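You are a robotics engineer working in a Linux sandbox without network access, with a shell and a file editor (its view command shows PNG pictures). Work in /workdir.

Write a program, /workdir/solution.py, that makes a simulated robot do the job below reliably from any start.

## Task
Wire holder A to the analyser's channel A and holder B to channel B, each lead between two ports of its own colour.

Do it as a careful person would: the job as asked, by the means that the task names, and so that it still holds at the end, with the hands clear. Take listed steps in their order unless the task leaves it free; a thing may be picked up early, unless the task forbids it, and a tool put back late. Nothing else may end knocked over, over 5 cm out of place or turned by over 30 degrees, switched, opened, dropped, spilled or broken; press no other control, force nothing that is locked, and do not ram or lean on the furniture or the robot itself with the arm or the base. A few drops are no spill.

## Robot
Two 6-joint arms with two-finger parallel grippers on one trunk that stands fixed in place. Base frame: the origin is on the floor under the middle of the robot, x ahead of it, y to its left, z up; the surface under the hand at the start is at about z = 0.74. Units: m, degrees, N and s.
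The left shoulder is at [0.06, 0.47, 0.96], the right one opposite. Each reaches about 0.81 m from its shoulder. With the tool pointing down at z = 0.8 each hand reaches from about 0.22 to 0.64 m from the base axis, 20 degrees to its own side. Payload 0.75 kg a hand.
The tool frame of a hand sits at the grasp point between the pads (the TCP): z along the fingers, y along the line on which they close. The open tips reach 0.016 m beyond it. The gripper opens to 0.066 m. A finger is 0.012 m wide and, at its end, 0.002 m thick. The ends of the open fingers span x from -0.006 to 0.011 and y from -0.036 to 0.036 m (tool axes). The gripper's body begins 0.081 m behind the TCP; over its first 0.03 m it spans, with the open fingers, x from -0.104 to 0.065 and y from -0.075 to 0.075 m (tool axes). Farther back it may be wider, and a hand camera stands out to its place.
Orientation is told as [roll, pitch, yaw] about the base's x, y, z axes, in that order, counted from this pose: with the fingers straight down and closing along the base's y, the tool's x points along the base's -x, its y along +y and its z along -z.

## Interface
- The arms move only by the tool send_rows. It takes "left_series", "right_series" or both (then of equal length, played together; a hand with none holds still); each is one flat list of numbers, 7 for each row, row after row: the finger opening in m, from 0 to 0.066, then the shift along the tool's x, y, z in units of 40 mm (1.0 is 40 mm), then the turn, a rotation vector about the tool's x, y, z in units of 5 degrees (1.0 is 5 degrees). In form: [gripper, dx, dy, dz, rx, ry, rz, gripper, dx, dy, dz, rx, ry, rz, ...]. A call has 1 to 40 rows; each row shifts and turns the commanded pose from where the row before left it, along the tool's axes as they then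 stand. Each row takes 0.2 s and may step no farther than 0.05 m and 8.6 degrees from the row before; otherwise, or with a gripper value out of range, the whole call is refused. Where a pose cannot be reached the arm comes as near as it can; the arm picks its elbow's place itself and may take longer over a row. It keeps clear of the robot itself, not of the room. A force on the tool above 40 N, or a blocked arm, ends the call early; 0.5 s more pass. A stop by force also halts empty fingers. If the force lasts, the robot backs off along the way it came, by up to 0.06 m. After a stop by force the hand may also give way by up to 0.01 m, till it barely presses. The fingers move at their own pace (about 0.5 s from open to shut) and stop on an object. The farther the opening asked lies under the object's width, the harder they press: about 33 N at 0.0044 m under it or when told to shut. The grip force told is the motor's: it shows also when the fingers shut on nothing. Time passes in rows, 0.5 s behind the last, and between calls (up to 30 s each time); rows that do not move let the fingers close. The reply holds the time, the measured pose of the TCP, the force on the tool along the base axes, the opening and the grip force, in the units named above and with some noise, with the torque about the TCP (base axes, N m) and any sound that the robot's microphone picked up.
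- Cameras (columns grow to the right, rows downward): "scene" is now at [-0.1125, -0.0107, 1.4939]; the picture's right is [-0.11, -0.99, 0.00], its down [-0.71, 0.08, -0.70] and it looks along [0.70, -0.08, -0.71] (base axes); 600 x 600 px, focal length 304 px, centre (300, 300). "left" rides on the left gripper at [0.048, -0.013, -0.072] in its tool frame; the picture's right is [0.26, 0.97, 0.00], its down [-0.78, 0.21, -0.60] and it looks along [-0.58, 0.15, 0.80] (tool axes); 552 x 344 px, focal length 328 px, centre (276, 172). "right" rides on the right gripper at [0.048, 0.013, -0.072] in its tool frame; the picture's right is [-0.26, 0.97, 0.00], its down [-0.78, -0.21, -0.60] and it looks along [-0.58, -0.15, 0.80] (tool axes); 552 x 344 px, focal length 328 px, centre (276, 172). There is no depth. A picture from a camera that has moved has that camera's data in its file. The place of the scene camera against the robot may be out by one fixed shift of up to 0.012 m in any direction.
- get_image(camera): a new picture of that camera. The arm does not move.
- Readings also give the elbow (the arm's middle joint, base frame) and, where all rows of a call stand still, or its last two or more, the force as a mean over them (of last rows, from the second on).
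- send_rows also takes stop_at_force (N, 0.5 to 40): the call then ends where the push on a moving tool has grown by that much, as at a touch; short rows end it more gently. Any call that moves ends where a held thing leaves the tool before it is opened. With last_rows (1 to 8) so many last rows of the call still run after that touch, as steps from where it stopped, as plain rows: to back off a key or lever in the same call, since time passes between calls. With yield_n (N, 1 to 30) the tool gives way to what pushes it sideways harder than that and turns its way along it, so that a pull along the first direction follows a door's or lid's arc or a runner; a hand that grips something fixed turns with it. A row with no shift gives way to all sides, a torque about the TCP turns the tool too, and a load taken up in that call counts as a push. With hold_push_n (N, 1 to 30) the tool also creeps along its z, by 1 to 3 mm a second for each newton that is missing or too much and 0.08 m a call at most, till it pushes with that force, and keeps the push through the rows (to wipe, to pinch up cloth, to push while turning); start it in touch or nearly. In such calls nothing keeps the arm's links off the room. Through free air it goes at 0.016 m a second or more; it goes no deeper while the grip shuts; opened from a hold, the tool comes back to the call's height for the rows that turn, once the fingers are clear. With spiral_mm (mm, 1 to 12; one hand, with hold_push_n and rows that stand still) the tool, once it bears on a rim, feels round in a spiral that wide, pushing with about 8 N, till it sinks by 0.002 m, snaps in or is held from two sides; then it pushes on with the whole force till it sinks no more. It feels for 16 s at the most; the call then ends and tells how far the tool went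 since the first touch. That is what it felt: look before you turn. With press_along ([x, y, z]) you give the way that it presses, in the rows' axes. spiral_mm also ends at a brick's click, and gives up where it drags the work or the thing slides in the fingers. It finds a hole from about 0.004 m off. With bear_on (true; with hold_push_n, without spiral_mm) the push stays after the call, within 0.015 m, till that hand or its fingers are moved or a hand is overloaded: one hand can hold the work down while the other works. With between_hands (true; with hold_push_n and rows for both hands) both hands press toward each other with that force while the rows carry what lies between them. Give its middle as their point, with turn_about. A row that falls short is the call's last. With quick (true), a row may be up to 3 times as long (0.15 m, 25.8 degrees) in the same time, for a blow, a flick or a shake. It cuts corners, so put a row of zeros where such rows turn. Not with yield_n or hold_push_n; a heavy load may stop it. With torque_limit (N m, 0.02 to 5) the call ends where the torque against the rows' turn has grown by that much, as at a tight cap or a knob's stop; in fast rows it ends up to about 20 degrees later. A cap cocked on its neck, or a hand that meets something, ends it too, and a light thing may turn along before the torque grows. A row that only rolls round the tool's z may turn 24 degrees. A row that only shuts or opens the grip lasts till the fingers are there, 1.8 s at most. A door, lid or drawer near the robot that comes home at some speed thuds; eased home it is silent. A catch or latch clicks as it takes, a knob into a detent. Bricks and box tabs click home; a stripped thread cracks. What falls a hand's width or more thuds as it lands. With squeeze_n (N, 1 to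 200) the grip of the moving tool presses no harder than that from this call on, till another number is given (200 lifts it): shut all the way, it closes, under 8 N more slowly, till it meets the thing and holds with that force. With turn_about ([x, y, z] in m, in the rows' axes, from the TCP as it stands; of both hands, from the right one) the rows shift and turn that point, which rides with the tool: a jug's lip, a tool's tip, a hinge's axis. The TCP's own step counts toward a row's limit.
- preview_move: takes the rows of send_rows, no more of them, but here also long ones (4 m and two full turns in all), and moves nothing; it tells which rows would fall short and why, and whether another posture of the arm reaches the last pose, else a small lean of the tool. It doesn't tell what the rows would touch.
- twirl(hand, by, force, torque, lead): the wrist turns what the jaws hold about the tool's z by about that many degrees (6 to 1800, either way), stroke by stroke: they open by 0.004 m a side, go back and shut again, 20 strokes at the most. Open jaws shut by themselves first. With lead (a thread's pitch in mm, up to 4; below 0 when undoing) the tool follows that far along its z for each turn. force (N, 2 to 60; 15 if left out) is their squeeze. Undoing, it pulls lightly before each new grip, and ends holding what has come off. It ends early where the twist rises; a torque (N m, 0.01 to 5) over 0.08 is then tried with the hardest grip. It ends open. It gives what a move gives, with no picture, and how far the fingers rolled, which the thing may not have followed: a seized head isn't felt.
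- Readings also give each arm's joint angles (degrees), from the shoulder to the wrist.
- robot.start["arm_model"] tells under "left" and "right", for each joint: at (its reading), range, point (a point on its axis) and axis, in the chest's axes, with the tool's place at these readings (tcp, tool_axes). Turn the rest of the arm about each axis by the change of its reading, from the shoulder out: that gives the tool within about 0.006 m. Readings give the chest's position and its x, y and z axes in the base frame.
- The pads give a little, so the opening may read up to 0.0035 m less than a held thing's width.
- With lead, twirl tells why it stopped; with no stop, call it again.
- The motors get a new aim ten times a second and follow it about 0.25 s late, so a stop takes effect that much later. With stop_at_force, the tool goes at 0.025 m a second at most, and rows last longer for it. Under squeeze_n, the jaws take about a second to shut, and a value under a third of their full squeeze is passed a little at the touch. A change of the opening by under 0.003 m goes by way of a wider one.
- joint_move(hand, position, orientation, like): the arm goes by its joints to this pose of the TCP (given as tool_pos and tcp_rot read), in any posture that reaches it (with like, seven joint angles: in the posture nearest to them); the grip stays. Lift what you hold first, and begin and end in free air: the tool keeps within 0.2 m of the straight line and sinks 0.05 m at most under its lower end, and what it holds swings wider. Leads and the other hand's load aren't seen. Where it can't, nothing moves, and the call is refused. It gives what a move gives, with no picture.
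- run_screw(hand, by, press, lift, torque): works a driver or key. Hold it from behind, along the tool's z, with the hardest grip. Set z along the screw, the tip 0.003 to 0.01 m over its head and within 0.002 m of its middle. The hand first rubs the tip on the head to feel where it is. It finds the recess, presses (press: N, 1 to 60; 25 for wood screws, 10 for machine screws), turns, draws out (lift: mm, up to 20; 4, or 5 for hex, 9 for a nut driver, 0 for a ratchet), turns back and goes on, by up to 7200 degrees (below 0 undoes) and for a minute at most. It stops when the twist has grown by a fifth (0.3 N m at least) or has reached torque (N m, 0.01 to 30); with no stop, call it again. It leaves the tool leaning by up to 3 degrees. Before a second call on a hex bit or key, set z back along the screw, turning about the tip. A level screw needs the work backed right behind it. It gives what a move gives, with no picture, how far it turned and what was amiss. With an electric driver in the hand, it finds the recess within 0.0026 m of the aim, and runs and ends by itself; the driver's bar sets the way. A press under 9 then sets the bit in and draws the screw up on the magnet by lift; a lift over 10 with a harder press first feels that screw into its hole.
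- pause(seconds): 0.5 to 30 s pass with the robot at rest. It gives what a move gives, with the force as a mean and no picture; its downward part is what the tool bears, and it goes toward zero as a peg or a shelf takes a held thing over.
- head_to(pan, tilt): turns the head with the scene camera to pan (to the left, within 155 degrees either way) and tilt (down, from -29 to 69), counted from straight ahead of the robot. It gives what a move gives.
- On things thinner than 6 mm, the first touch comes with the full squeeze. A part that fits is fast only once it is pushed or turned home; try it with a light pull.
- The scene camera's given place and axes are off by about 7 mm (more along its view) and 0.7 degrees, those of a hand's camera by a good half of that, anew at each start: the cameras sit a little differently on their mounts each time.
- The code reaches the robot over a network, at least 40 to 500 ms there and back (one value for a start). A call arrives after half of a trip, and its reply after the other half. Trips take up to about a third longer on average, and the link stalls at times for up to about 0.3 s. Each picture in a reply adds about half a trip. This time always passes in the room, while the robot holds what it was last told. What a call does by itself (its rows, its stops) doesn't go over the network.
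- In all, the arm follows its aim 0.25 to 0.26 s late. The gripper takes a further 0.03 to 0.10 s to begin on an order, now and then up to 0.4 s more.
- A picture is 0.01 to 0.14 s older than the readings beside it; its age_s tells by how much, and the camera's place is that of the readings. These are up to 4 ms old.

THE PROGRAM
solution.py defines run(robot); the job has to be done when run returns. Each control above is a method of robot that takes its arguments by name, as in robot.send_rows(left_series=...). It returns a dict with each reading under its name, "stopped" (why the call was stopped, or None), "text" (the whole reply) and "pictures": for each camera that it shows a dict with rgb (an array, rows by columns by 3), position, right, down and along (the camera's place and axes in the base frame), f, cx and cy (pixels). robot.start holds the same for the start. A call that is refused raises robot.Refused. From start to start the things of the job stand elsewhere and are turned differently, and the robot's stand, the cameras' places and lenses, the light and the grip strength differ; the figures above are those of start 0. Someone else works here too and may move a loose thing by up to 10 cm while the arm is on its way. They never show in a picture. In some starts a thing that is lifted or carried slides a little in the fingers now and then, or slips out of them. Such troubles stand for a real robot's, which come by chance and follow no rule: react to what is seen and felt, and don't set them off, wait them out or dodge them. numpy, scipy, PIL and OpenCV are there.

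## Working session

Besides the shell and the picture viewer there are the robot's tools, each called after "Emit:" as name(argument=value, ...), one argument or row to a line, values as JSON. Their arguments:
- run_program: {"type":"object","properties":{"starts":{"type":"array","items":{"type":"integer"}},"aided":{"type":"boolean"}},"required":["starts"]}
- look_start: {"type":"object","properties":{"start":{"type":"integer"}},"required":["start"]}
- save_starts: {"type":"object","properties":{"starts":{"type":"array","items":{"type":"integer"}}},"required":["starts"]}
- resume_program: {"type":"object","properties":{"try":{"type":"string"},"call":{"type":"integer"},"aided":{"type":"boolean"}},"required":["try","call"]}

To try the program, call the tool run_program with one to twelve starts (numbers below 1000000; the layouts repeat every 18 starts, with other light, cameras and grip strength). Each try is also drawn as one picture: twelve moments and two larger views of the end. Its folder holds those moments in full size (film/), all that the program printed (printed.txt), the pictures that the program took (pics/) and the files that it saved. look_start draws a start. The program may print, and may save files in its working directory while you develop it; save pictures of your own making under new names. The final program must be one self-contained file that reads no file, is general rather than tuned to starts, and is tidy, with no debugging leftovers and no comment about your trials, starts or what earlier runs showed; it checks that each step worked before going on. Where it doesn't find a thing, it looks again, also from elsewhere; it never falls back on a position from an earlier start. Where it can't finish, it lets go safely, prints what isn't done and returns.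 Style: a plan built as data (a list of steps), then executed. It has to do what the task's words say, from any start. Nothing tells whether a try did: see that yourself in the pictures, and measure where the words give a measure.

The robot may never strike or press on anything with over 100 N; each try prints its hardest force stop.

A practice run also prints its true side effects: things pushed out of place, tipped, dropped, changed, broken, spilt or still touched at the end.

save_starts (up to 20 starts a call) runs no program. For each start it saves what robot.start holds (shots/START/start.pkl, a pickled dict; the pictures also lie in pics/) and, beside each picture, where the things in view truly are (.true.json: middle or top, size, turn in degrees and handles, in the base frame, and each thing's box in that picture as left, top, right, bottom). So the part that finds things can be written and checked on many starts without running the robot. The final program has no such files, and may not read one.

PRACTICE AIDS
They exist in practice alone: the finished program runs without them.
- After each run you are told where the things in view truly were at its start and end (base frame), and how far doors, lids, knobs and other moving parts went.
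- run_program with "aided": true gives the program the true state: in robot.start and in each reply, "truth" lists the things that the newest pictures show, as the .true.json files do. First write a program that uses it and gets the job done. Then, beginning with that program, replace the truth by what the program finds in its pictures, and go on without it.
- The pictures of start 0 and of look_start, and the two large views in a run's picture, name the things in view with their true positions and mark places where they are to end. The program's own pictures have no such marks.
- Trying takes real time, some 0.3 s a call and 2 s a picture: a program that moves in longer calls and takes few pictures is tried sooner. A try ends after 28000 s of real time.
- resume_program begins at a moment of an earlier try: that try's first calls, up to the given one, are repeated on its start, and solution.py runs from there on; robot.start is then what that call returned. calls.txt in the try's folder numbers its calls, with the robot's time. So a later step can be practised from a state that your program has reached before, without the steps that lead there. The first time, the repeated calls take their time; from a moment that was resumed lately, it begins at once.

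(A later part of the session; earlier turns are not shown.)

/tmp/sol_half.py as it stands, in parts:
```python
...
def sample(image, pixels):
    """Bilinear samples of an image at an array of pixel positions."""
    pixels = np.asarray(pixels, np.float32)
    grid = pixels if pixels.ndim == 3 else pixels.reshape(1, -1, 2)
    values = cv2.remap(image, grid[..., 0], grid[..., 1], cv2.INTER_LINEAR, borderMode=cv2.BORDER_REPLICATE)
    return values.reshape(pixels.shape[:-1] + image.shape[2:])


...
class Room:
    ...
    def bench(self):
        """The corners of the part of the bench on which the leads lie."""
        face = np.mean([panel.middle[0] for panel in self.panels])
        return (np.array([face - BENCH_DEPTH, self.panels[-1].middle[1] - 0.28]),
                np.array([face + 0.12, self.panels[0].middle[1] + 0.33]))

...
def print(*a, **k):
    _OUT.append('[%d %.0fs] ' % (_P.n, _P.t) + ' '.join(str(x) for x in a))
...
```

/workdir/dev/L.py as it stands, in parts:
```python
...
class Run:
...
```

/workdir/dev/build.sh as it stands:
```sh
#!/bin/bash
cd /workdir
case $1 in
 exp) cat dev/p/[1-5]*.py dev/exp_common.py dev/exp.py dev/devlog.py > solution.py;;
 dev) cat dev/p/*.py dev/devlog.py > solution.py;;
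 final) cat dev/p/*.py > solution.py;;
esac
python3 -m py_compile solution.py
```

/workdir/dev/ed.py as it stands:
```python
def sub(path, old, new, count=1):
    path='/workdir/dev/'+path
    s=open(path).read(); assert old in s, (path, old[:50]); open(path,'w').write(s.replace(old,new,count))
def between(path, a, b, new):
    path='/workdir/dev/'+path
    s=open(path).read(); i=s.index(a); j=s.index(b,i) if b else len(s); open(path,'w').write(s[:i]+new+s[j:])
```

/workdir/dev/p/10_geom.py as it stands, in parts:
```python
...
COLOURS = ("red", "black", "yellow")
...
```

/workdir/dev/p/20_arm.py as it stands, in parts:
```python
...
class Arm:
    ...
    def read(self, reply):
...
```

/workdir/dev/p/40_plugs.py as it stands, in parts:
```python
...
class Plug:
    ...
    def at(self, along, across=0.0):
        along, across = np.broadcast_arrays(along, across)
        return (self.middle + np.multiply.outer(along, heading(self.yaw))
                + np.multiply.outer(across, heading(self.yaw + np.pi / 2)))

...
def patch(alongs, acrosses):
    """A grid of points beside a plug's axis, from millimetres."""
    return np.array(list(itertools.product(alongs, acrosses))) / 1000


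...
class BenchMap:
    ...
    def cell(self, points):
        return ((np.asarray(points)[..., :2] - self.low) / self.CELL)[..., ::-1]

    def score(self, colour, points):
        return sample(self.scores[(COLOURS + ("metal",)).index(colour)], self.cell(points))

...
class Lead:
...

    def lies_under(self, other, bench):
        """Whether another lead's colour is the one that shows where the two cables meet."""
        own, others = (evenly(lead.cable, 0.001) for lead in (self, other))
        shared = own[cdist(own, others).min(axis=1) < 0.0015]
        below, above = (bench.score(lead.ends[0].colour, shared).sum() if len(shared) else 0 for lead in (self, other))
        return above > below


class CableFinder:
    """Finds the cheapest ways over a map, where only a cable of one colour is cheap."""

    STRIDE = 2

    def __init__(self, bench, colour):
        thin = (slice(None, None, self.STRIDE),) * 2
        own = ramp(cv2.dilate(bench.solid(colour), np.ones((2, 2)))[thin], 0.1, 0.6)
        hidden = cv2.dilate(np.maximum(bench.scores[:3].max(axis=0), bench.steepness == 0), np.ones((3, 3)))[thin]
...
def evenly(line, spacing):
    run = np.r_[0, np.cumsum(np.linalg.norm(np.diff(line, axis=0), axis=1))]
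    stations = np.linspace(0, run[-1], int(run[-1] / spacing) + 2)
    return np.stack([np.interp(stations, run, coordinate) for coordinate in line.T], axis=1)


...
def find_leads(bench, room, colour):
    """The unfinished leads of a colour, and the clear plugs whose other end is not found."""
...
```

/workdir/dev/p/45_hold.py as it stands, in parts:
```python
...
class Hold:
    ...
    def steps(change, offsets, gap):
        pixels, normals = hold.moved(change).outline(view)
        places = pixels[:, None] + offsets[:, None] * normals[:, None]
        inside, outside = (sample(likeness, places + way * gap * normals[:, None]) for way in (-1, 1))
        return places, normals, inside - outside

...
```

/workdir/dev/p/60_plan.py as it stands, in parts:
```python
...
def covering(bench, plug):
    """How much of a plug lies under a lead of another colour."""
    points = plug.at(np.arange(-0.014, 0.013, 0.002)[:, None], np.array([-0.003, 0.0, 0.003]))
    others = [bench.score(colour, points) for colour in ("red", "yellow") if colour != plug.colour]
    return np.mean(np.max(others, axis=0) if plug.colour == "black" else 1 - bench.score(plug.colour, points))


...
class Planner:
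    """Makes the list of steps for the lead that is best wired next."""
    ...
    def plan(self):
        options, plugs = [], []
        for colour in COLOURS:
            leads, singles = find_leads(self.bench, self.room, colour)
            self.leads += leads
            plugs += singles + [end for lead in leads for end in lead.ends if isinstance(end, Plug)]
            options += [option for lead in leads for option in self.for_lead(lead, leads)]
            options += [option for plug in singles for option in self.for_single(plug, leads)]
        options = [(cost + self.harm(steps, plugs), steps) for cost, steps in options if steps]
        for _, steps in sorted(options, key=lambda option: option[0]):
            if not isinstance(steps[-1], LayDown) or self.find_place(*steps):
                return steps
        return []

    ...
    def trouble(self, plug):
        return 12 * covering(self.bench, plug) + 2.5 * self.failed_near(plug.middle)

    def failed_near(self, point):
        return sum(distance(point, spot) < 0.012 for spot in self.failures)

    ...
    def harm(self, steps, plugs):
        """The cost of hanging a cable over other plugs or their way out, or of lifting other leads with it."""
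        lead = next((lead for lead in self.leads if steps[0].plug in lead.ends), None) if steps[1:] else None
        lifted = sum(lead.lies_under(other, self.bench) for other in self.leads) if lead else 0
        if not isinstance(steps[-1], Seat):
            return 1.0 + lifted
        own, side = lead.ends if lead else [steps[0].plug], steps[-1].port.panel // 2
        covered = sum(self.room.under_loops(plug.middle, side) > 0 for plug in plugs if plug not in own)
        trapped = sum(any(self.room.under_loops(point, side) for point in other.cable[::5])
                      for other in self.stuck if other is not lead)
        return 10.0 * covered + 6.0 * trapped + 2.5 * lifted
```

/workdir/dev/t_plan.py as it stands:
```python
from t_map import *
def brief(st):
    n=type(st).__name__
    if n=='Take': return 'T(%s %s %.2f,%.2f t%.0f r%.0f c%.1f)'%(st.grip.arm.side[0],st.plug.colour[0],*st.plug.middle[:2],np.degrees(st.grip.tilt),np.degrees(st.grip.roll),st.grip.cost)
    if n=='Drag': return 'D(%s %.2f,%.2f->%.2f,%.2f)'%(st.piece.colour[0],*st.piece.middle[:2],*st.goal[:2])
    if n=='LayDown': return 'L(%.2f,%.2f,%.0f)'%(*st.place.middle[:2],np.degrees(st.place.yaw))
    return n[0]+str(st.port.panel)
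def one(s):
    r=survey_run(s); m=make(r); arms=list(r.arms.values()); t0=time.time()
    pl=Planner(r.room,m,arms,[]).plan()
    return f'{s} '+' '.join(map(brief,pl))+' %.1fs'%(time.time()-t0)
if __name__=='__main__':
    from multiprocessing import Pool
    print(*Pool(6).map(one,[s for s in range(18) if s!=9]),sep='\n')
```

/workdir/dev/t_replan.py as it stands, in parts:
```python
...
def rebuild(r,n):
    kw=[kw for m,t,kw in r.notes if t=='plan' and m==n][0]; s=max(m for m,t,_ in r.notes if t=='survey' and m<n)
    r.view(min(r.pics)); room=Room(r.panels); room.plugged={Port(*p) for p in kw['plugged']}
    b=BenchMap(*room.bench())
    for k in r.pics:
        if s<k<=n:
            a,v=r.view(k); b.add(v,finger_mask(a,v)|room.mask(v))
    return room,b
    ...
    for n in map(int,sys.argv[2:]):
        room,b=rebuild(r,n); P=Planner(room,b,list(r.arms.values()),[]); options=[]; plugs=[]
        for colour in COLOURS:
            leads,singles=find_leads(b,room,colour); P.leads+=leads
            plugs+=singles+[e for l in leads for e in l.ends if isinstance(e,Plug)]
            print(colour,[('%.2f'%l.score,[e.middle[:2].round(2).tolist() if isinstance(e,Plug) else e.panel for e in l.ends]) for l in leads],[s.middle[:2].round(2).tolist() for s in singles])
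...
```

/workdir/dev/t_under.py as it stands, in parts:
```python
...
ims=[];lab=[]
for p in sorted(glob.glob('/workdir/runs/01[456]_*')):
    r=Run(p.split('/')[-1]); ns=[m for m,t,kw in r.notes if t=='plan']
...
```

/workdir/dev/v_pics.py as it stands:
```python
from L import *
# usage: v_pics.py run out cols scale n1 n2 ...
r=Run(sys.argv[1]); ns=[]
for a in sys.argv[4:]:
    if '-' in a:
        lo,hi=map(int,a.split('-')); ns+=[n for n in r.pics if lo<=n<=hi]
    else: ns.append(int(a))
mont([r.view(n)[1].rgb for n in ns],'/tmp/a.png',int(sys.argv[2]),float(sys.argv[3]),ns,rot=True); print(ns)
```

View /tmp/a.png

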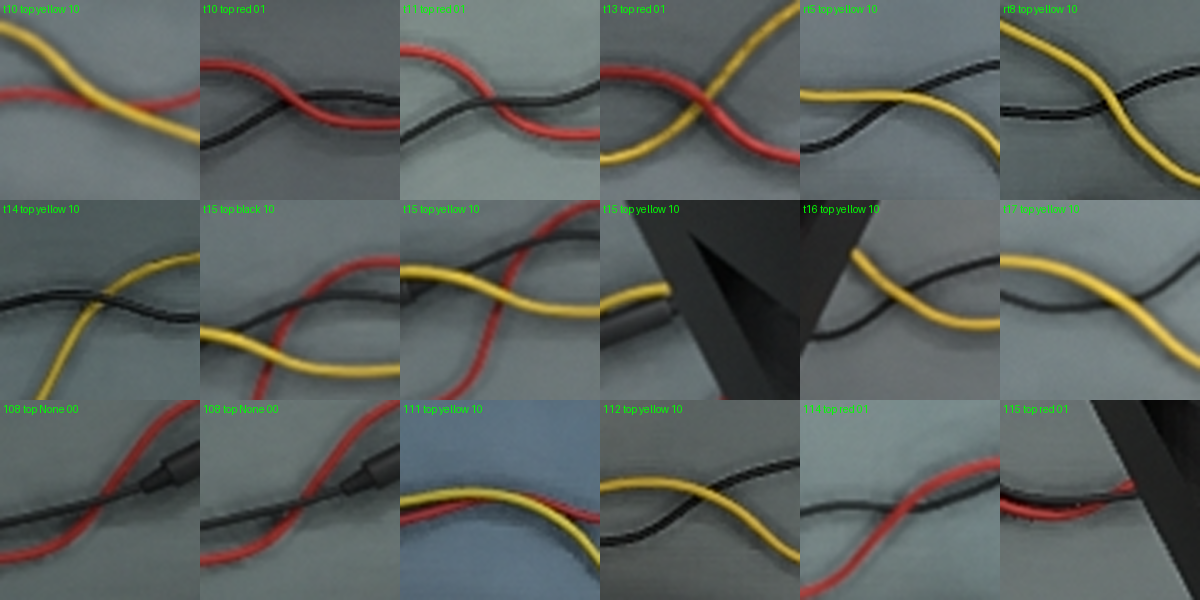

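```bash
cd /workdir/dev; cat > t_under2.py <<'E'
from t_replan import *
out=[]
for p in sorted(glob.glob('/workdir/runs/01[456]_*')):
    r=Run(p.split('/')[-1]); ns=[m for m,t,kw in r.notes if t=='plan']
    for n in ns[:1]+([213] if '108' in p else []):
        room,b=rebuild(r,n); leads=[l for c in COLOURS for l in find_leads(b,room,c)[0]]
        for l,o in itertools.combinations(leads,2):
            a,c=evenly(l.cable,0.001),evenly(o.cable,0.001); D=cdist(a,c)
            if D.min()<0.005:
                res=[]
                for L_,pts in ((l,a[D.min(1)<0.005]),(o,c[D.min(0)<0.005])):
                    col=L_.ends[0].colour; S=b.scores[COLOURS.index(col)]
                    res.append(f"{col} raw {sample(S,b.cell(pts)).min():.2f} dil {sample(cv2.dilate(S,np.ones((3,3))),b.cell(pts)).min():.2f} box {sample(cv2.blur(S,(5,5)),b.cell(pts)).min():.2f}")
                print(p[-3:],n,'%.1f'%(D.min()*1000),*res,sep=' | ')
E
python3 t_under2.py
```

```text
t10 | 81 | 0.2 | red raw 0.00 dil 0.00 box 0.00 | yellow raw 0.66 dil 0.97 box 0.56
t10 | 81 | 0.5 | red raw 0.96 dil 1.00 box 0.84 | black raw 0.00 dil 0.00 box 0.00
t11 | 84 | 0.2 | red raw 0.08 dil 0.40 box 0.22 | black raw 0.00 dil 0.05 box 0.07
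t13 | 84 | 0.5 | red raw 0.13 dil 0.66 box 0.21 | yellow raw 0.00 dil 0.24 box 0.13
rt5 | 84 | 4.6 | red raw 0.88 dil 1.00 box 0.67 | yellow raw 0.95 dil 1.00 box 0.75
rt5 | 84 | 0.2 | black raw 0.00 dil 0.00 box 0.00 | yellow raw 0.71 dil 0.98 box 0.55
rt8 | 87 | 0.6 | black raw 0.00 dil 0.00 box 0.00 | yellow raw 0.59 dil 1.00 box 0.56
t14 | 87 | 0.2 | black raw 0.00 dil 0.04 box 0.03 | yellow raw 0.00 dil 0.32 box 0.12
t15 | 81 | 0.2 | red raw 0.00 dil 0.03 box 0.05 | black raw 0.14 dil 0.47 box 0.15
t15 | 81 | 0.5 | red raw 0.00 dil 0.00 box 0.00 | yellow raw 0.44 dil 0.82 box 0.48
t15 | 81 | 0.3 | black raw 0.00 dil 0.00 box 0.00 | yellow raw 0.00 dil 0.88 box 0.40
t16 | 82 | 0.2 | black raw 0.00 dil 0.00 box 0.00 | yellow raw 0.42 dil 0.96 box 0.48
t17 | 87 | 0.3 | black raw 0.00 dil 0.00 box 0.00 | yellow raw 0.00 dil 0.94 box 0.37
108 | 84 | 0.4 | red raw 0.00 dil 0.46 box 0.15 | black raw 0.00 dil 0.82 box 0.25
108 | 213 | 4.9 | red raw 0.94 dil 1.00 box 0.65 | black raw 0.73 dil 1.00 box 0.47
108 | 213 | 0.4 | red raw 0.00 dil 0.17 box 0.11 | black raw 0.00 dil 0.70 box 0.22
111 | 81 | 0.4 | red raw 0.00 dil 0.00 box 0.00 | yellow raw 0.00 dil 0.92 box 0.43
112 | 84 | 0.3 | black raw 0.00 dil 0.00 box 0.00 | yellow raw 0.00 dil 1.00 box 0.42
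114 | 84 | 0.4 | red raw 0.19 dil 0.89 box 0.44 | black raw 0.00 dil 0.00 box 0.00
115 | 84 | 3.4 | red raw 0.19 dil 0.92 box 0.44 | black raw 0.63 dil 1.00 box 0.58
115 | 84 | 0.1 | red raw 0.00 dil 0.05 box 0.03 | black raw 0.00 dil 0.00 box 0.00
```

```bash
cd /workdir/dev; python3 - <<'E'
from ed import *
between('p/40_plugs.py','    def lies_under(self, other, bench):','class CableFinder','''    def nearness(self, points):
        return cdist(points, evenly(self.cable, 0.002)).min(axis=1)

    def broken_by(self, other, bench):
        """Whether this cable's colour has a gap where it meets another."""
        line = evenly(self.cable, 0.001)
        around = line[other.nearness(line) < 0.005, None, :2] + patch((-1, 0, 1), (-1, 0, 1))
        return len(around) > 0 and bench.score(self.ends[0].colour, around).max(axis=1).min() < 0.55

    def lies_under(self, other, bench):
        """Black seems broken by any bright colour near it, so there the other cable has to be whole."""
        return self.broken_by(other, bench) and not (self.ends[0].colour == "black" and other.broken_by(self, bench))


''')
sub('p/60_plan.py','''        options, plugs = [], []
        for colour in COLOURS:
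            leads, singles = find_leads(self.bench, self.room, colour)
            self.leads += leads
            plugs +=''','''        found = [find_leads(self.bench, self.room, colour) for colour in COLOURS]
        self.leads = [lead for leads, _ in found for lead in leads]
        options, plugs = [], []
        for leads, singles in found:
            plugs +=''')
sub('p/60_plan.py','''        return 12 * covering(self.bench, plug) + 2.5 * self.failed_near(plug.middle)
''','''        """The cost of what lies on a plug or at its pin, and of grips that failed there."""
        pin = plug.at(np.arange(0.016, 0.029, 0.003))
        hooked = any(lead.nearness(pin).min() < 0.004 for lead in self.leads if plug not in lead.ends)
        return 12 * covering(self.bench, plug) + 2 * hooked + 2.5 * self.failed_near(plug.middle)
''')
sub('p/60_plan.py','for other in self.leads) if lead else 0','for other in self.leads if lead and other is not lead)')
s=open('t_replan.py').read()
s=s.replace("options=[]; plugs=[]\n        for colour in COLOURS:\n            leads,singles=find_leads(b,room,colour); P.leads+=leads\n","options=[]; plugs=[]; F={c:find_leads(b,room,c) for c in COLOURS}; P.leads=[l for c in COLOURS for l in F[c][0]]\n        for colour in COLOURS:\n            leads,singles=F[colour]\n")
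open('t_replan.py','w').write(s)
E
grep -n "def harm" -A14 p/60_plan.py; cat > t_first.py <<'E'
from t_replan import *
from multiprocessing import Pool
def job(p):
    r=Run(p.split('/')[-1]); n=[m for m,t,kw in r.notes if t=='plan'][0]
    room,b=rebuild(r,n); P=Planner(room,b,list(r.arms.values()),[]); t=time.time(); st=P.plan()
    old=[l for l in open(p+'/out.txt') if 'PLAN' in l][0]
    un=[f'{l.ends[0].colour[0]}<{o.ends[0].colour[0]}' for l in P.leads for o in P.leads if l is not o and l.lies_under(o,b)]
    return f"{p[-3:]} {time.time()-t:.0f}s {un} "+' '.join('L' if isinstance(s,LayDown) else brief(s) for s in st)+' || '+old[14:45]
if __name__=='__main__':
    for l in Pool(2).map(job,sorted(glob.glob('/workdir/runs/01[456]_*'))): print(l)
E
python3 t_first.py;  python3 t_replan.py 016_start108 213 | cut -c1-150
```

```text
320:    def harm(self, steps, plugs):
321-        """The cost of hanging a cable over other plugs or their way out, or of lifting other leads with it."""
322-        lead = next((lead for lead in self.leads if steps[0].plug in lead.ends), None) if steps[1:] else None
323-        lifted = sum(lead.lies_under(other, self.bench) for other in self.leads if lead and other is not lead)
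324-        if not isinstance(steps[-1], Seat):
325-            return 1.0 + lifted
326-        own, side = lead.ends if lead else [steps[0].plug], steps[-1].port.panel // 2
327-        covered = sum(self.room.under_loops(plug.middle, side) > 0 for plug in plugs if plug not in own)
328-        trapped = sum(any(self.room.under_loops(point, side) for point in other.cable[::5])
329-                      for other in self.stuck if other is not lead)
330-        return 10.0 * covered + 6.0 * trapped + 2.5 * lifted
331-
332-
t10 5s ['r<y', 'b<r'] T(l y 0.40,0.14 t18 r-8 c0.2) L ||  Take(yellow [0.4  0.14] yaw78 
t11 3s ['r<b'] T(r b 0.36,-0.06 t18 r0 c0.1) S2 T(r b 0.42,-0.38 t11 r0 c0.3) S3 ||  Take(black [ 0.358 -0.056] yaw
t12 3s [] T(l b 0.33,0.03 t18 r0 c0.0) L ||  Take(black [0.334 0.031] yaw-8
t13 2s ['r<y', 'y<r'] T(l y 0.44,0.32 t18 r0 c0.0) S0 T(l y 0.47,-0.00 t18 r27 c3.1) S1 ||  Take(yellow [0.437 0.323] yaw9
rt5 4s ['b<y'] T(r b 0.45,-0.61 t11 r0 c0.3) S3 T(r b 0.43,-0.28 t26 r-8 c0.5) S2 ||  Take(black [ 0.446 -0.612] yaw
rt8 3s ['b<y'] T(r b 0.36,-0.39 t18 r0 c0.0) L ||  Take(black [ 0.362 -0.392] yaw
t14 3s ['y<b'] T(l y 0.38,0.39 t18 r0 c0.0) S0 T(l y 0.35,0.06 t18 r0 c0.1) S1 ||  Take(yellow [0.379 0.387] yaw8
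t15 4s ['r<b', 'r<y', 'b<y'] T(r b 0.38,-0.10 t18 r0 c0.2) L ||  Take(black [ 0.379 -0.102] yaw
t16 2s ['b<y'] T(r b 0.51,-0.56 t11 r0 c0.1) S3 T(r b 0.51,-0.23 t18 r-15 c1.0) S2 ||  Take(black [ 0.513 -0.556] yaw
t17 4s ['b<y'] T(r b 0.37,-0.13 t18 r0 c0.0) L ||  Take(black [ 0.365 -0.133] yaw
108 2s ['r<b'] T(l y 0.40,0.32 t18 r0 c0.0) S0 T(l y 0.43,-0.00 t26 r0 c0.9) S1 ||  Take(yellow [0.404 0.323] yaw9
109 3s [] T(l b 0.40,0.24 t18 r0 c0.0) L ||  Take(black [0.399 0.238] yaw98
110 2s [] T(l y 0.52,0.17 t18 r-8 c0.5) S0 T(r y 0.48,-0.15 t18 r8 c0.2) S1 ||  Take(yellow [0.524 0.172] yaw8
111 3s ['r<y'] T(r b 0.35,-0.25 t18 r0 c0.3) L ||  Take(black [ 0.35  -0.249] yaw
112 2s ['b<y'] T(r b 0.43,-0.15 t18 r-8 c0.3) S2 T(r b 0.48,-0.47 t26 r15 c1.4) S3 ||  Take(black [ 0.43  -0.146] yaw
114 5s ['b<r'] T(l b 0.40,0.01 t18 r0 c0.0) L ||  Take(black [ 0.421 -0.137] yaw
115 4s ['r<b'] T(l y 0.41,-0.04 t18 r8 c0.4) L ||  Take(red [ 0.384 -0.368] yaw-9
117 3s [] T(r r 0.38,-0.38 t18 r0 c0.2) L ||  Take(red [ 0.384 -0.382] yaw-9
red [('1.18', [[0.32, 0.06], [0.37, 0.39]]), ('1.16', [[0.41, -0.09], [0.46, -0.41]])] []
black [('1.08', [[0.44, -0.22], [0.53, -0.53]]), ('0.93', [[0.36, 0.22], [0.37, -0.06]])] []
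yellow [('0.96', [[0.33, -0.18], [0.32, -0.5]])] []
  1.4+0 T(l r 0.37,0.39 t18 r0 c0.3) S0 T(l r 0.32,0.06 t18 r0 c1.2) S1
  1.8+0 T(r b 0.37,-0.06 t18 r0 c1.0) S1 T(l b 0.36,0.22 t18 r0 c1.1) S0
  1.8+0 T(l b 0.36,0.22 t18 r0 c1.1) S0 T(r b 0.37,-0.06 t18 r0 c1.0) S1
  2.3+0 T(l r 0.32,0.06 t18 r0 c1.2) S1
  5.5+1 T(r b 0.44,-0.22 t26 r-15 c1.0) L
  5.6+1 T(r b 0.53,-0.53 t-4 r0 c1.6) L
  7.8+2 T(r r 0.46,-0.41 t18 r8 c1.4) L
```

```bash
cd /workdir/dev; rm -f /tmp/a.png; python3 v_pics.py 016_start108 2 1.0 226-262
```

```text
[228, 250, 261]
```

View /tmp/a.png

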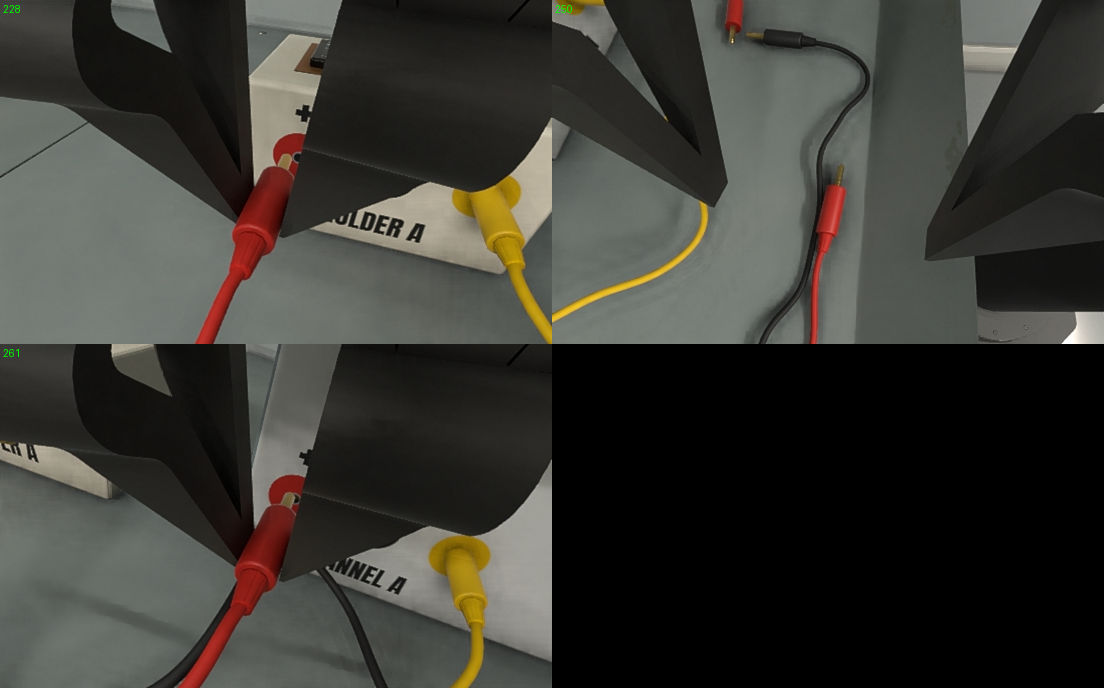

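```bash
cd /workdir/dev; python3 - <<'E'
from ed import *
between('p/60_plan.py','        """The cost of what lies on a plug or at its pin','    def failed_near','''        """The cost of what lies on a plug, of a cable that would be gripped with it, and of grips that failed there."""
        body = plug.at(np.arange(-0.01, 0.02, 0.004))
        snug = any(lead.nearness(body).min() < 0.011 for lead in self.leads if plug not in lead.ends)
        return 12 * covering(self.bench, plug) + 2 * snug + 2.5 * self.failed_near(plug.middle)

''')
between('p/60_plan.py','        lead = next((lead for lead in self.leads if steps[0].plug','        if not isinstance(steps[-1], Seat):','''        if isinstance(steps[0], Drag):
            return 1.0
        lead = next((lead for lead in self.leads if steps[0].plug in lead.ends), None)
        lifted = sum(lead.lies_under(other, self.bench) for other in self.leads if lead and other is not lead)
''')
E
python3 t_replan.py 016_start108 213 | cut -c1-150; awk 'length>120 {print FILENAME": "FNR}' p/*.py; ./build.sh dev
```

```text
red [('1.18', [[0.32, 0.06], [0.37, 0.39]]), ('1.16', [[0.41, -0.09], [0.46, -0.41]])] []
black [('1.08', [[0.44, -0.22], [0.53, -0.53]]), ('0.93', [[0.36, 0.22], [0.37, -0.06]])] []
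yellow [('0.96', [[0.33, -0.18], [0.32, -0.5]])] []
  3.0+0 T(l r 0.37,0.39 t18 r0 c0.3) S0 T(l r 0.32,0.06 t18 r0 c1.2) S1
  3.4+0 T(r b 0.37,-0.06 t18 r0 c1.0) S1 T(l b 0.36,0.22 t18 r0 c1.1) S0
  3.8+0 T(l b 0.36,0.22 t18 r0 c1.1) S0 T(r b 0.37,-0.06 t18 r0 c1.0) S1
  4.3+0 T(l r 0.32,0.06 t18 r0 c1.2) S1
  5.5+1 T(r b 0.44,-0.22 t26 r-15 c1.0) L
  5.6+1 T(r b 0.53,-0.53 t-4 r0 c1.6) L
  7.8+2 T(r r 0.46,-0.41 t18 r8 c1.4) L
```

Emit:
run_program(
  starts=[200,201,202,203,204,205,206,207,208,209],
)

```text
start 200: the program ran to its end; ended at 837 s after 652 calls; force stops 0; side effects: none; picture: runs/017_start200/film.png
truly, at the start (base frame, m): red lead middle [0.331, 0.062, 0.743]; red plug middle [0.316, 0.228, 0.746], turned 121.0 degrees; red plug middle [0.347, -0.104, 0.746], turned 165.0 degrees; black lead middle [0.42, 0.085, 0.743]; black plug middle [0.437, 0.251, 0.746], turned 123.0 degrees; black plug middle [0.403, -0.081, 0.746], turned 172.0 degrees; yellow lead middle [0.497, 0.014, 0.743]; yellow plug middle [0.517, 0.179, 0.746], turned 158.0 degrees; yellow plug middle [0.478, -0.151, 0.746], turned 135.0 degrees; red lead middle [0.381, -0.373, 0.743]; red plug middle [0.334, -0.213, 0.746], turned 134.0 degrees; red plug middle [0.428, -0.534, 0.746], turned 175.0 degrees; black lead middle [0.475, -0.406, 0.743]; black plug middle [0.484, -0.239, 0.746], turned 128.0 degrees; black plug middle [0.466, -0.572, 0.746], turned 165.0 degrees; yellow lead middle [0.435, -0.502, 0.743]
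truly, at the end (base frame, m): red lead middle [0.473, 0.031, 0.776]; red plug middle [0.549, 0.13, 0.785], turned -91.0 degrees; red plug middle [0.549, -0.075, 0.785], turned -89.0 degrees; black lead middle [0.473, -0.009, 0.774]; black plug middle [0.548, 0.09, 0.785], turned -90.0 degrees; black plug middle [0.549, -0.115, 0.785], turned -89.0 degrees; yellow lead middle [0.474, -0.048, 0.773]; yellow plug middle [0.547, 0.05, 0.785], turned -93.0 degrees; yellow plug middle [0.548, -0.155, 0.785], turned -89.0 degrees; red lead middle [0.473, -0.345, 0.772]; red plug middle [0.549, -0.245, 0.785], turned -88.0 degrees; red plug middle [0.548, -0.45, 0.785], turned -90.0 degrees; black lead middle [0.482, -0.389, 0.767]; black plug middle [0.549, -0.285, 0.785], turned -91.0 degrees; black plug middle [0.549, -0.49, 0.785], turned -85.0 degrees; yellow lead middle [0.489, -0.431, 0.768]
[652 837s] Both holders are wired.

start 201: the program ran to its end; ended at 937 s after 713 calls; force stops 0; side effects: none; picture: runs/017_start201/film.png
truly, at the start (base frame, m): red lead middle [0.359, 0.215, 0.743]; red plug middle [0.302, 0.371, 0.746], turned 105.0 degrees; red plug middle [0.416, 0.058, 0.746], turned -164.0 degrees; black lead middle [0.287, 0.021, 0.743]; black plug middle [0.297, 0.188, 0.746], turned 126.0 degrees; black plug middle [0.278, -0.145, 0.746], turned 175.0 degrees; yellow lead middle [0.399, 0.099, 0.744]; yellow plug middle [0.433, 0.261, 0.746], turned 165.0 degrees; yellow plug middle [0.377, -0.067, 0.746], turned 85.0 degrees; red lead middle [0.413, -0.443, 0.743]; red plug middle [0.409, -0.277, 0.746], turned 117.0 degrees; red plug middle [0.418, -0.61, 0.746], turned 161.0 degrees; black lead middle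 [0.366, -0.418, 0.743]; black plug middle [0.345, -0.252, 0.746], turned 136.0 degrees; black plug middle [0.386, -0.584, 0.746], turned -175.0 degrees; yellow lead middle [0.231, -0.346, 0.743]
truly, at the end (base frame, m): red lead middle [0.376, 0.079, 0.766]; red plug middle [0.449, -0.025, 0.785], turned -90.0 degrees; black lead middle [0.377, 0.038, 0.768]; black plug middle [0.449, 0.14, 0.785], turned -90.0 degrees; black plug middle [0.449, -0.065, 0.785], turned -91.0 degrees; yellow lead middle [0.381, 0.009, 0.771]; yellow plug middle [0.448, -0.104, 0.785], turned -92.0 degrees; red lead middle [0.405, -0.303, 0.763]; red plug middle [0.449, -0.195, 0.785], turned 89.0 degrees; red plug middle [0.449, -0.4, 0.785], turned -87.0 degrees; black lead middle [0.384, -0.336, 0.768]; black plug middle [0.449, -0.235, 0.785], turned 91.0 degrees; black plug middle [0.449, -0.44, 0.785], turned 85.0 degrees; yellow lead middle [0.372, -0.374, 0.775]; yellow plug middle [0.447, -0.275, 0.785], turned -90.0 degrees; yellow plug middle [0.448, -0.48, 0.785], turned -89.0 degrees
[713 937s] Both holders are wired.

start 202: the program ran to its end; ended at 1018 s after 733 calls; force stops 0; side effects: none; picture: runs/017_start202/film.png
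truly, at the start (base frame, m): red lead middle [0.363, 0.139, 0.743]; red plug middle [0.401, 0.302, 0.746], turned 102.0 degrees; red plug middle [0.325, -0.023, 0.746], turned 146.0 degrees; black lead middle [0.464, 0.221, 0.743]; black plug middle [0.432, 0.384, 0.746], turned 177.0 degrees; black plug middle [0.499, 0.058, 0.746], turned 153.0 degrees; yellow lead middle [0.464, 0.175, 0.744]; yellow plug middle [0.482, 0.34, 0.746], turned 177.0 degrees; yellow plug middle [0.44, 0.011, 0.746], turned -7.0 degrees; red lead middle [0.356, -0.239, 0.743]; red plug middle [0.366, -0.072, 0.746], turned 112.0 degrees; red plug middle [0.346, -0.406, 0.746], turned 155.0 degrees; black lead middle [0.455, -0.305, 0.743]; black plug middle [0.427, -0.14, 0.746], turned 139.0 degrees; black plug middle [0.482, -0.47, 0.746], turned -173.0 degrees; yellow lead middle [0.326, -0.408, 0.743]
truly, at the end (base frame, m): red lead middle [0.423, 0.131, 0.774]; red plug middle [0.498, 0.23, 0.785], turned -91.0 degrees; red plug middle [0.498, 0.025, 0.785], turned 86.0 degrees; black lead middle [0.431, 0.097, 0.767]; black plug middle [0.499, 0.19, 0.785], turned -76.0 degrees; black plug middle [0.499, -0.015, 0.785], turned -91.0 degrees; yellow lead middle [0.434, 0.058, 0.77]; yellow plug middle [0.498, 0.15, 0.785], turned -93.0 degrees; yellow plug middle [0.498, -0.054, 0.785], turned -91.0 degrees; red lead middle [0.423, -0.245, 0.772]; red plug middle [0.499, -0.145, 0.785], turned -88.0 degrees; red plug middle [0.499, -0.35, 0.785], turned -89.0 degrees; black lead middle [0.425, -0.285, 0.769]; black plug middle [0.499, -0.185, 0.785], turned 91.0 degrees; black plug middle [0.499, -0.39, 0.785], turned -87.0 degrees; yellow lead middle [0.426, -0.324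, 0.771]
[733 1018s] Both holders are wired.

start 203: the program ran to its end; ended at 1302 s after 795 calls; force stops 1, the hardest at 40 N; side effects: none; picture: runs/017_start203/film.png
truly, at the start (base frame, m): red lead middle [0.32, 0.055, 0.743]; red plug middle [0.324, 0.221, 0.746], turned 114.0 degrees; red plug middle [0.316, -0.112, 0.746], turned 158.0 degrees; black lead middle [0.454, 0.158, 0.743]; black plug middle [0.437, 0.321, 0.746], turned 2.0 degrees; black plug middle [0.481, -0.005, 0.746], turned 169.0 degrees; yellow lead middle [0.45, 0.146, 0.744]; yellow plug middle [0.501, 0.303, 0.746], turned 168.0 degrees; yellow plug middle [0.395, -0.01, 0.746], turned -18.0 degrees; red lead middle [0.373, -0.433, 0.743]; red plug middle [0.367, -0.266, 0.746], turned 171.0 degrees; red plug middle [0.379, -0.6, 0.746], turned 159.0 degrees; black lead middle [0.442, -0.443, 0.743]; black plug middle [0.43, -0.276, 0.746], turned 133.0 degrees; black plug middle [0.453, -0.61, 0.746], turned -178.0 degrees; yellow lead middle [0.365, -0.295, 0.745]
truly, at the end (base frame, m): red lead middle [0.426, 0.081, 0.768]; red plug middle [0.499, 0.18, 0.785], turned -89.0 degrees; black lead middle [0.428, 0.045, 0.768]; black plug middle [0.498, 0.14, 0.785], turned -89.0 degrees; yellow lead middle [0.429, 0.006, 0.77]; yellow plug middle [0.498, 0.1, 0.785], turned -93.0 degrees; red lead middle [0.432, -0.302, 0.775]; red plug middle [0.499, -0.4, 0.785], turned 90.0 degrees; black lead middle [0.448, -0.342, 0.768]; black plug middle [0.499, -0.44, 0.785], turned -88.0 degrees; yellow lead middle [0.427, -0.369, 0.767]; yellow plug middle [0.498, -0.48, 0.785], turned -90.0 degrees; sealed battery carton middle [0.44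, 0.532, 0.8], turned 0.0 degrees; sealed battery carton middle [0.44, 0.588, 0.8], turned 0.0 degrees; carton comb middle [0.44, 0.56, 0.755], turned -90.0 degrees; yellow shelf tray right inner wall middle [0.44, 0.68, 0.741], turned to -0.0 degrees (shut 90.0, open 0.0)
truly, parts that move: yellow shelf tray right inner wall turns from 90 (shut) to 0 (open) degrees: -0 at the start, -0 to -0 on the way, -0 at the end
[795 1301s] Both holders are wired.

start 204: the program ran to its end; ended at 1125 s after 813 calls; force stops 0; side effects: none; picture: runs/017_start204/film.png
truly, at the start (base frame, m): red lead middle [0.303, 0.102, 0.743]; red plug middle [0.321, 0.268, 0.746], turned 109.0 degrees; red plug middle [0.285, -0.064, 0.746], turned 153.0 degrees; black lead middle [0.375, 0.174, 0.743]; black plug middle [0.354, 0.339, 0.746], turned 136.0 degrees; black plug middle [0.395, 0.008, 0.746], turned -175.0 degrees; yellow lead middle [0.457, 0.102, 0.743]; yellow plug middle [0.486, 0.265, 0.746], turned 155.0 degrees; yellow plug middle [0.428, -0.062, 0.746], turned 131.0 degrees; red lead middle [0.468, -0.367, 0.746]; red plug middle [0.456, -0.2, 0.746], turned -176.0 degrees; red plug middle [0.481, -0.533, 0.746], turned 5.0 degrees; black lead middle [0.44, -0.297, 0.743]; black plug middle [0.412, -0.133, 0.746], turned 173.0 degrees; black plug middle [0.468, -0.462, 0.746], turned 18.0 degrees; yellow lead middle [0.331, -0.292, 0.743]
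truly, at the end (base frame, m): red lead middle [0.423, 0.13, 0.775]; red plug middle [0.499, 0.23, 0.785], turned -91.0 degrees; black lead middle [0.426, 0.095, 0.776]; black plug middle [0.499, 0.19, 0.785], turned -92.0 degrees; black plug middle [0.499, -0.014, 0.785], turned 75.0 degrees; yellow lead middle [0.425, 0.052, 0.771]; yellow plug middle [0.498, 0.15, 0.785], turned 90.0 degrees; red lead middle [0.425, -0.244, 0.774]; black lead middle [0.426, -0.284, 0.771]; black plug middle [0.499, -0.39, 0.785], turned -89.0 degrees; yellow lead middle [0.423, -0.325, 0.775]; yellow plug middle [0.498, -0.43, 0.785], turned -88.0 degrees; sealed battery carton middle [0.44, 0.582, 0.8], turned 0.0 degrees; sealed battery carton middle [0.44, 0.638, 0.8], turned 0.0 degrees; carton comb middle [0.44, 0.61, 0.755], turned -90.0 degrees; yellow shelf tray right inner wall middle [0.44, 0.73, 0.741], turned to -0.0 degrees (shut 90.0, open 0.0)
truly, parts that move: yellow shelf tray right inner wall turns from 90 (shut) to 0 (open) degrees: -0 at the start, -0 to -0 on the way, -0 at the end
[813 1125s] Both holders are wired.

start 205: the program ran to its end; ended at 824 s after 655 calls; force stops 0; side effects: none; picture: runs/017_start205/film.png
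truly, at the start (base frame, m): red lead middle [0.292, 0.015, 0.745]; red plug middle [0.306, 0.181, 0.746], turned 174.0 degrees; red plug middle [0.288, -0.152, 0.746], turned -1.0 degrees; black lead middle [0.342, 0.086, 0.743]; black plug middle [0.39, 0.245, 0.746], turned 141.0 degrees; black plug middle [0.293, -0.074, 0.746], turned -7.0 degrees; yellow lead middle [0.449, 0.119, 0.743]; yellow plug middle [0.479, 0.282, 0.746], turned 154.0 degrees; yellow plug middle [0.419, -0.045, 0.746], turned 131.0 degrees; red lead middle [0.422, -0.21, 0.744]; red plug middle [0.458, -0.046, 0.746], turned 167.0 degrees; red plug middle [0.388, -0.373, 0.746], turned -4.0 degrees; black lead middle [0.419, -0.332, 0.743]; black plug middle [0.436, -0.166, 0.746], turned -12.0 degrees; black plug middle [0.404, -0.497, 0.746], turned 174.0 degrees; yellow lead middle [0.314, -0.354, 0.743]
truly, at the end (base frame, m): red lead middle [0.425, 0.125, 0.776]; red plug middle [0.498, 0.23, 0.785], turned -94.0 degrees; red plug middle [0.499, 0.025, 0.785], turned 90.0 degrees; black lead middle [0.424, 0.09, 0.776]; black plug middle [0.498, 0.19, 0.785], turned -91.0 degrees; black plug middle [0.499, -0.015, 0.785], turned -90.0 degrees; yellow lead middle [0.426, 0.053, 0.769]; yellow plug middle [0.498, 0.15, 0.785], turned 91.0 degrees; yellow plug middle [0.497, -0.054, 0.785], turned 98.0 degrees; red lead middle [0.423, -0.245, 0.774]; red plug middle [0.499, -0.145, 0.785], turned 91.0 degrees; red plug middle [0.498, -0.35, 0.785], turned 90.0 degrees; black lead middle [0.429, -0.279, 0.779]; black plug middle [0.499, -0.185, 0.785], turned -90.0 degrees; black plug middle [0.499, -0.39, 0.785], turned -90.0 degrees; yellow lead middle [0.424, -0.325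, 0.774]
[655 824s] Both holders are wired.

start 206: the program ran to its end; ended at 1118 s after 811 calls; force stops 0; side effects: none; picture: runs/017_start206/film.png
truly, at the start (base frame, m): red lead middle [0.325, 0.252, 0.743]; red plug middle [0.315, 0.419, 0.746], turned 119.0 degrees; red plug middle [0.335, 0.085, 0.746], turned 163.0 degrees; black lead middle [0.414, 0.191, 0.743]; black plug middle [0.4, 0.357, 0.746], turned 144.0 degrees; black plug middle [0.428, 0.024, 0.746], turned 177.0 degrees; yellow lead middle [0.436, 0.252, 0.744]; yellow plug middle [0.485, 0.409, 0.746], turned 161.0 degrees; yellow plug middle [0.382, 0.096, 0.746], turned -23.0 degrees; red lead middle [0.29, -0.184, 0.743]; red plug middle [0.286, -0.018, 0.746], turned 119.0 degrees; red plug middle [0.295, -0.351, 0.746], turned 160.0 degrees; black lead middle [0.367, -0.227, 0.743]; black plug middle [0.372, -0.06, 0.746], turned 130.0 degrees; black plug middle [0.361, -0.394, 0.746], turned 167.0 degrees; yellow lead middle [0.314, -0.393, 0.743]
truly, at the end (base frame, m): red lead middle [0.374, 0.183, 0.778]; red plug middle [0.449, 0.28, 0.785], turned 90.0 degrees; red plug middle [0.449, 0.075, 0.785], turned -88.0 degrees; black lead middle [0.385, 0.147, 0.765]; black plug middle [0.449, 0.24, 0.785], turned -91.0 degrees; black plug middle [0.448, 0.035, 0.785], turned -90.0 degrees; yellow lead middle [0.384, 0.104, 0.773]; yellow plug middle [0.448, 0.2, 0.785], turned 91.0 degrees; yellow plug middle [0.448, -0.005, 0.785], turned 90.0 degrees; red lead middle [0.372, -0.194, 0.774]; red plug middle [0.449, -0.095, 0.785], turned -98.0 degrees; red plug middle [0.448, -0.3, 0.785], turned 140.0 degrees; black lead middle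 [0.38, -0.234, 0.77]; black plug middle [0.449, -0.135, 0.785], turned -90.0 degrees; black plug middle [0.448, -0.34, 0.785], turned -89.0 degrees; yellow lead middle [0.387, -0.284, 0.77]
[811 1118s] Both holders are wired.

start 207: the program ran to its end; ended at 1049 s after 786 calls; force stops 0; side effects: none; picture: runs/017_start207/film.png
truly, at the start (base frame, m): red lead middle [0.28, 0.123, 0.743]; red plug middle [0.271, 0.289, 0.746], turned 118.0 degrees; red plug middle [0.289, -0.044, 0.746], turned 162.0 degrees; black lead middle [0.419, 0.207, 0.743]; black plug middle [0.468, 0.366, 0.746], turned 112.0 degrees; black plug middle [0.37, 0.047, 0.746], turned 161.0 degrees; yellow lead middle [0.493, 0.175, 0.743]; yellow plug middle [0.519, 0.339, 0.746], turned 155.0 degrees; yellow plug middle [0.467, 0.011, 0.746], turned 132.0 degrees; red lead middle [0.399, -0.223, 0.743]; red plug middle [0.419, -0.057, 0.746], turned 109.0 degrees; red plug middle [0.38, -0.389, 0.746], turned 153.0 degrees; black lead middle [0.467, -0.3, 0.743]; black plug middle [0.484, -0.134, 0.746], turned 124.0 degrees; black plug middle [0.45, -0.466, 0.746], turned 172.0 degrees; yellow lead middle [0.292, -0.31, 0.743]
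truly, at the end (base frame, m): red lead middle [0.423, 0.13, 0.774]; red plug middle [0.499, 0.025, 0.785], turned 89.0 degrees; black lead middle [0.426, 0.094, 0.774]; black plug middle [0.498, -0.014, 0.785], turned -88.0 degrees; yellow lead middle [0.427, 0.056, 0.771]; yellow plug middle [0.498, -0.054, 0.785], turned -91.0 degrees; red lead middle [0.425, -0.243, 0.776]; red plug middle [0.499, -0.145, 0.785], turned -79.0 degrees; red plug middle [0.499, -0.35, 0.785], turned -62.0 degrees; black lead middle [0.43, -0.29, 0.77]; black plug middle [0.499, -0.185, 0.785], turned -91.0 degrees; black plug middle [0.499, -0.39, 0.785], turned 89.0 degrees; yellow lead middle [0.424, -0.324, 0.772]; yellow plug middle [0.498, -0.225, 0.785], turned -89.0 degrees; yellow plug middle [0.497, -0.43, 0.785], turned -88.0 degrees; sealed battery carton middle [0.44, 0.582, 0.8], turned 0.0 degrees
[786 1049s] Both holders are wired.

start 208: the program ran to its end; ended at 1494 s after 877 calls; force stops 0; side effects: none; picture: runs/017_start208/film.png
truly, at the start (base frame, m): red lead middle [0.359, 0.12, 0.743]; red plug middle [0.299, 0.276, 0.746], turned 29.0 degrees; red plug middle [0.426, -0.034, 0.746], turned -163.0 degrees; black lead middle [0.247, -0.014, 0.743]; black plug middle [0.273, -0.179, 0.746], turned -173.0 degrees; yellow lead middle [0.394, -0.014, 0.743]; yellow plug middle [0.404, 0.144, 0.746], turned -22.0 degrees; yellow plug middle [0.4, -0.176, 0.746], turned 178.0 degrees; red lead middle [0.373, -0.488, 0.744]; red plug middle [0.409, -0.326, 0.746], turned -11.0 degrees; red plug middle [0.341, -0.653, 0.746], turned 167.0 degrees; black lead middle [0.398, -0.325, 0.743]; black plug middle [0.431, -0.161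, 0.746], turned 57.0 degrees; black plug middle [0.386, -0.492, 0.746], turned 168.0 degrees; yellow lead middle [0.282, -0.433, 0.743]; yellow plug middle [0.286, -0.268, 0.746], turned 163.0 degrees
truly, at the end (base frame, m): red lead middle [0.384, 0.031, 0.768]; red plug middle [0.449, 0.13, 0.785], turned -93.0 degrees; black lead middle [0.38, -0.008, 0.772]; black plug middle [0.449, 0.09, 0.785], turned -81.0 degrees; yellow lead middle [0.374, -0.049, 0.775]; yellow plug middle [0.448, 0.05, 0.785], turned -95.0 degrees; red lead middle [0.381, -0.352, 0.77]; red plug middle [0.449, -0.245, 0.785], turned -85.0 degrees; red plug middle [0.448, -0.45, 0.785], turned 89.0 degrees; black lead middle [0.378, -0.387, 0.763]; black plug middle [0.449, -0.49, 0.785], turned -90.0 degrees; yellow lead middle [0.378, -0.419, 0.779]; yellow plug middle [0.448, -0.53, 0.785], turned -88.0 degrees; sealed battery carton middle [0.39, 0.482, 0.8], turned 0.0 degrees; sealed battery carton middle [0.39, 0.538, 0.8], turned 0.0 degrees; carton comb middle [0.39, 0.51, 0.755], turned -90.0 degrees
[877 1494s] Both holders are wired.

start 209: the program ran to its end; ended at 911 s after 636 calls; force stops 0; side effects: none; picture: runs/017_start209/film.png
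truly, at the start (base frame, m): red lead middle [0.36, 0.198, 0.747]; red plug middle [0.414, 0.355, 0.746], turned 162.0 degrees; red plug middle [0.313, 0.037, 0.746], turned -17.0 degrees; black lead middle [0.34, 0.095, 0.743]; black plug middle [0.365, 0.26, 0.746], turned 169.0 degrees; black plug middle [0.316, -0.071, 0.746], turned 102.0 degrees; yellow lead middle [0.494, 0.161, 0.743]; yellow plug middle [0.507, 0.326, 0.746], turned 160.0 degrees; yellow plug middle [0.481, -0.005, 0.746], turned 137.0 degrees; red lead middle [0.372, -0.22, 0.743]; red plug middle [0.406, -0.061, 0.746], turned 177.0 degrees; red plug middle [0.34, -0.383, 0.746], turned 165.0 degrees; black lead middle [0.399, -0.212, 0.744]; black plug middle [0.357, -0.05, 0.746], turned -155.0 degrees; black plug middle [0.419, -0.379, 0.746], turned 10.0 degrees; yellow lead middle [0.303, -0.373, 0.743]
truly, at the end (base frame, m): red lead middle [0.422, 0.131, 0.779]; red plug middle [0.499, 0.025, 0.785], turned -90.0 degrees; black lead middle [0.423, 0.089, 0.78]; black plug middle [0.499, -0.015, 0.785], turned -89.0 degrees; yellow lead middle [0.426, 0.055, 0.773]; yellow plug middle [0.498, -0.055, 0.785], turned -96.0 degrees; red lead middle [0.422, -0.244, 0.774]; red plug middle [0.498, -0.145, 0.785], turned 7.0 degrees; red plug middle [0.499, -0.35, 0.785], turned -94.0 degrees; black lead middle [0.424, -0.283, 0.772]; black plug middle [0.499, -0.185, 0.785], turned 89.0 degrees; black plug middle [0.498, -0.39, 0.785], turned -90.0 degrees; yellow lead middle [0.424, -0.325, 0.773]; yellow plug middle [0.498, -0.225, 0.785], turned -90.0 degrees; yellow plug middle [0.497, -0.43, 0.785], turned 95.0 degrees; sealed battery carton middle [0.44, 0.582, 0.8],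 turned 0.0 degrees
[636 911s] Both holders are wired.
```

```bash
cd /workdir/dev; python3 summ.py $(cd ../runs; ls -d 017_*) 2>&1 | cut -c1-170
```

```text
== 017_start200 [652 837s] Both holders are wired. | share min 0.74 max along 2.3 across 1.8 pitch 3.3 | pinch err [2.  1.6 1.1]
    3 [2,1,1]  2 [0,1,1]  1 [1,-2,1]  0 [0,0,0]
== 017_start201 [713 937s] Both holders are wired. | share min 0.79 max along 3.0 across 3.4 pitch 2.3 | pinch err [1.4 1.7 1.6]
    0 [0,1,0]  1 [0,0,0]  2 [0,0,1]  3 [1,0,0]
   [336 449s] Planning anew: the yellow plug is not free to be gripped.
== 017_start202 [733 1018s] Both holders are wired. | share min 0.74 max along 2.1 across 2.1 pitch 2.6 | pinch err [2.1 1.7 2.3]
    0 [0,0,-1]  1 [1,0,0]  2 [0,0,-1]  3 [0,0,0]
   [525 726s]    pushed False enter depth 3.1 [-1.4 -0.7] roll 0 F [-18.   2.   2.]
   [545 748s]    pushed False enter depth 3.2 [-1.1  1.1] roll 0 F [-16.   0.   2.]
   [572 783s] Planning anew: the yellow plug is not where it was.
== 017_start203 [795 1301s] Both holders are wired. | share min 0.71 max along 2.1 across 2.4 pitch 2.0 | pinch err [2.6 2.  2.3]
    3 [0,1,0]  2 [0,1,0]  1 [0,0,0]  0 [1,1,0]
   [436 718s] Planning anew: the left arm was stopped on its way: stopped in row 3 (left hand): the force on the tool passed its limi
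   [654 1069s]    pushed False enter depth 2.7 [-2.2 -1.5] roll 0 F [-14.  -1.   3.]
   call 436 stopped in row 3 (left hand): the force on the tool passed its limit at 40 N (the readings 
== 017_start204 [813 1125s] Both holders are wired. | share min 0.67 max along 2.4 across 1.7 pitch 1.0 | pinch err [3.5 1.8 1.8]
    3 [0,0,-1]  2 [-1,-1,0]  1 [1,0,0]  0 [0,0,0]
   [536 752s]   Drag(black [ 0.472 -0.414] -> [ 0.365 -0.342] r)
== 017_start205 [655 824s] Both holders are wired. | share min 0.71 max along 3.2 across 1.6 pitch 3.0 | pinch err [1.5 1.4 3. ]
    0 [2,1,0]  1 [1,1,1]  2 [0,0,0]  3 [1,1,1]
== 017_start206 [811 1118s] Both holders are wired. | share min 0.55 max along 2.9 across 4.0 pitch 7.4 | pinch err [3.8 2.1 2.3]
    0 [0,0,0]  1 [1,1,0]  2 [0,-1,0]  3 [1,1,0]
== 017_start207 [786 1049s] Both holders are wired. | share min 0.71 max along 2.6 across 2.9 pitch 2.6 | pinch err [4.3 2.5 2.3]
    0 [2,1,0]  1 [0,2,0]  2 [0,0,0]  3 [0,0,1]
   [221 317s]   Drag(black [ 0.463 -0.237] -> [ 0.358 -0.252] r)
== 017_start208 [877 1494s] Both holders are wired. | share min 0.10 max along 11.5 across 1.9 pitch 2.8 | pinch err [4.5 2.3 3. ]
    2 [None,4,None]  2 [None,1,None]  3 [1,1,0]  2 [0,1,0]  1 [0,-1,-1]  0 [1,1,1]
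   [606 1048s]    pushed False snap depth 17.1 [-0.5  2.1] roll 0 F [-1. -0.  6.]
   [611 1055s] Planning anew: the black plug is not seen to sit in the fingers.
   [620 1072s]   DrawOut(2black)
   [714 1223s] Planning anew: the yellow plug is not where it was.
   call 606 stopped in row 1 (right hand): the held thing left the tool; the commanded pose is now the 
== 017_start209 [636 911s] Both holders are wired. | share min 0.79 max along 2.5 across 2.2 pitch 1.1 | pinch err [1.2 2.  3.2]
    0 [0,1,0]  1 [0,0,0]  2 [2,1,1]  3 [0,2,1]
```

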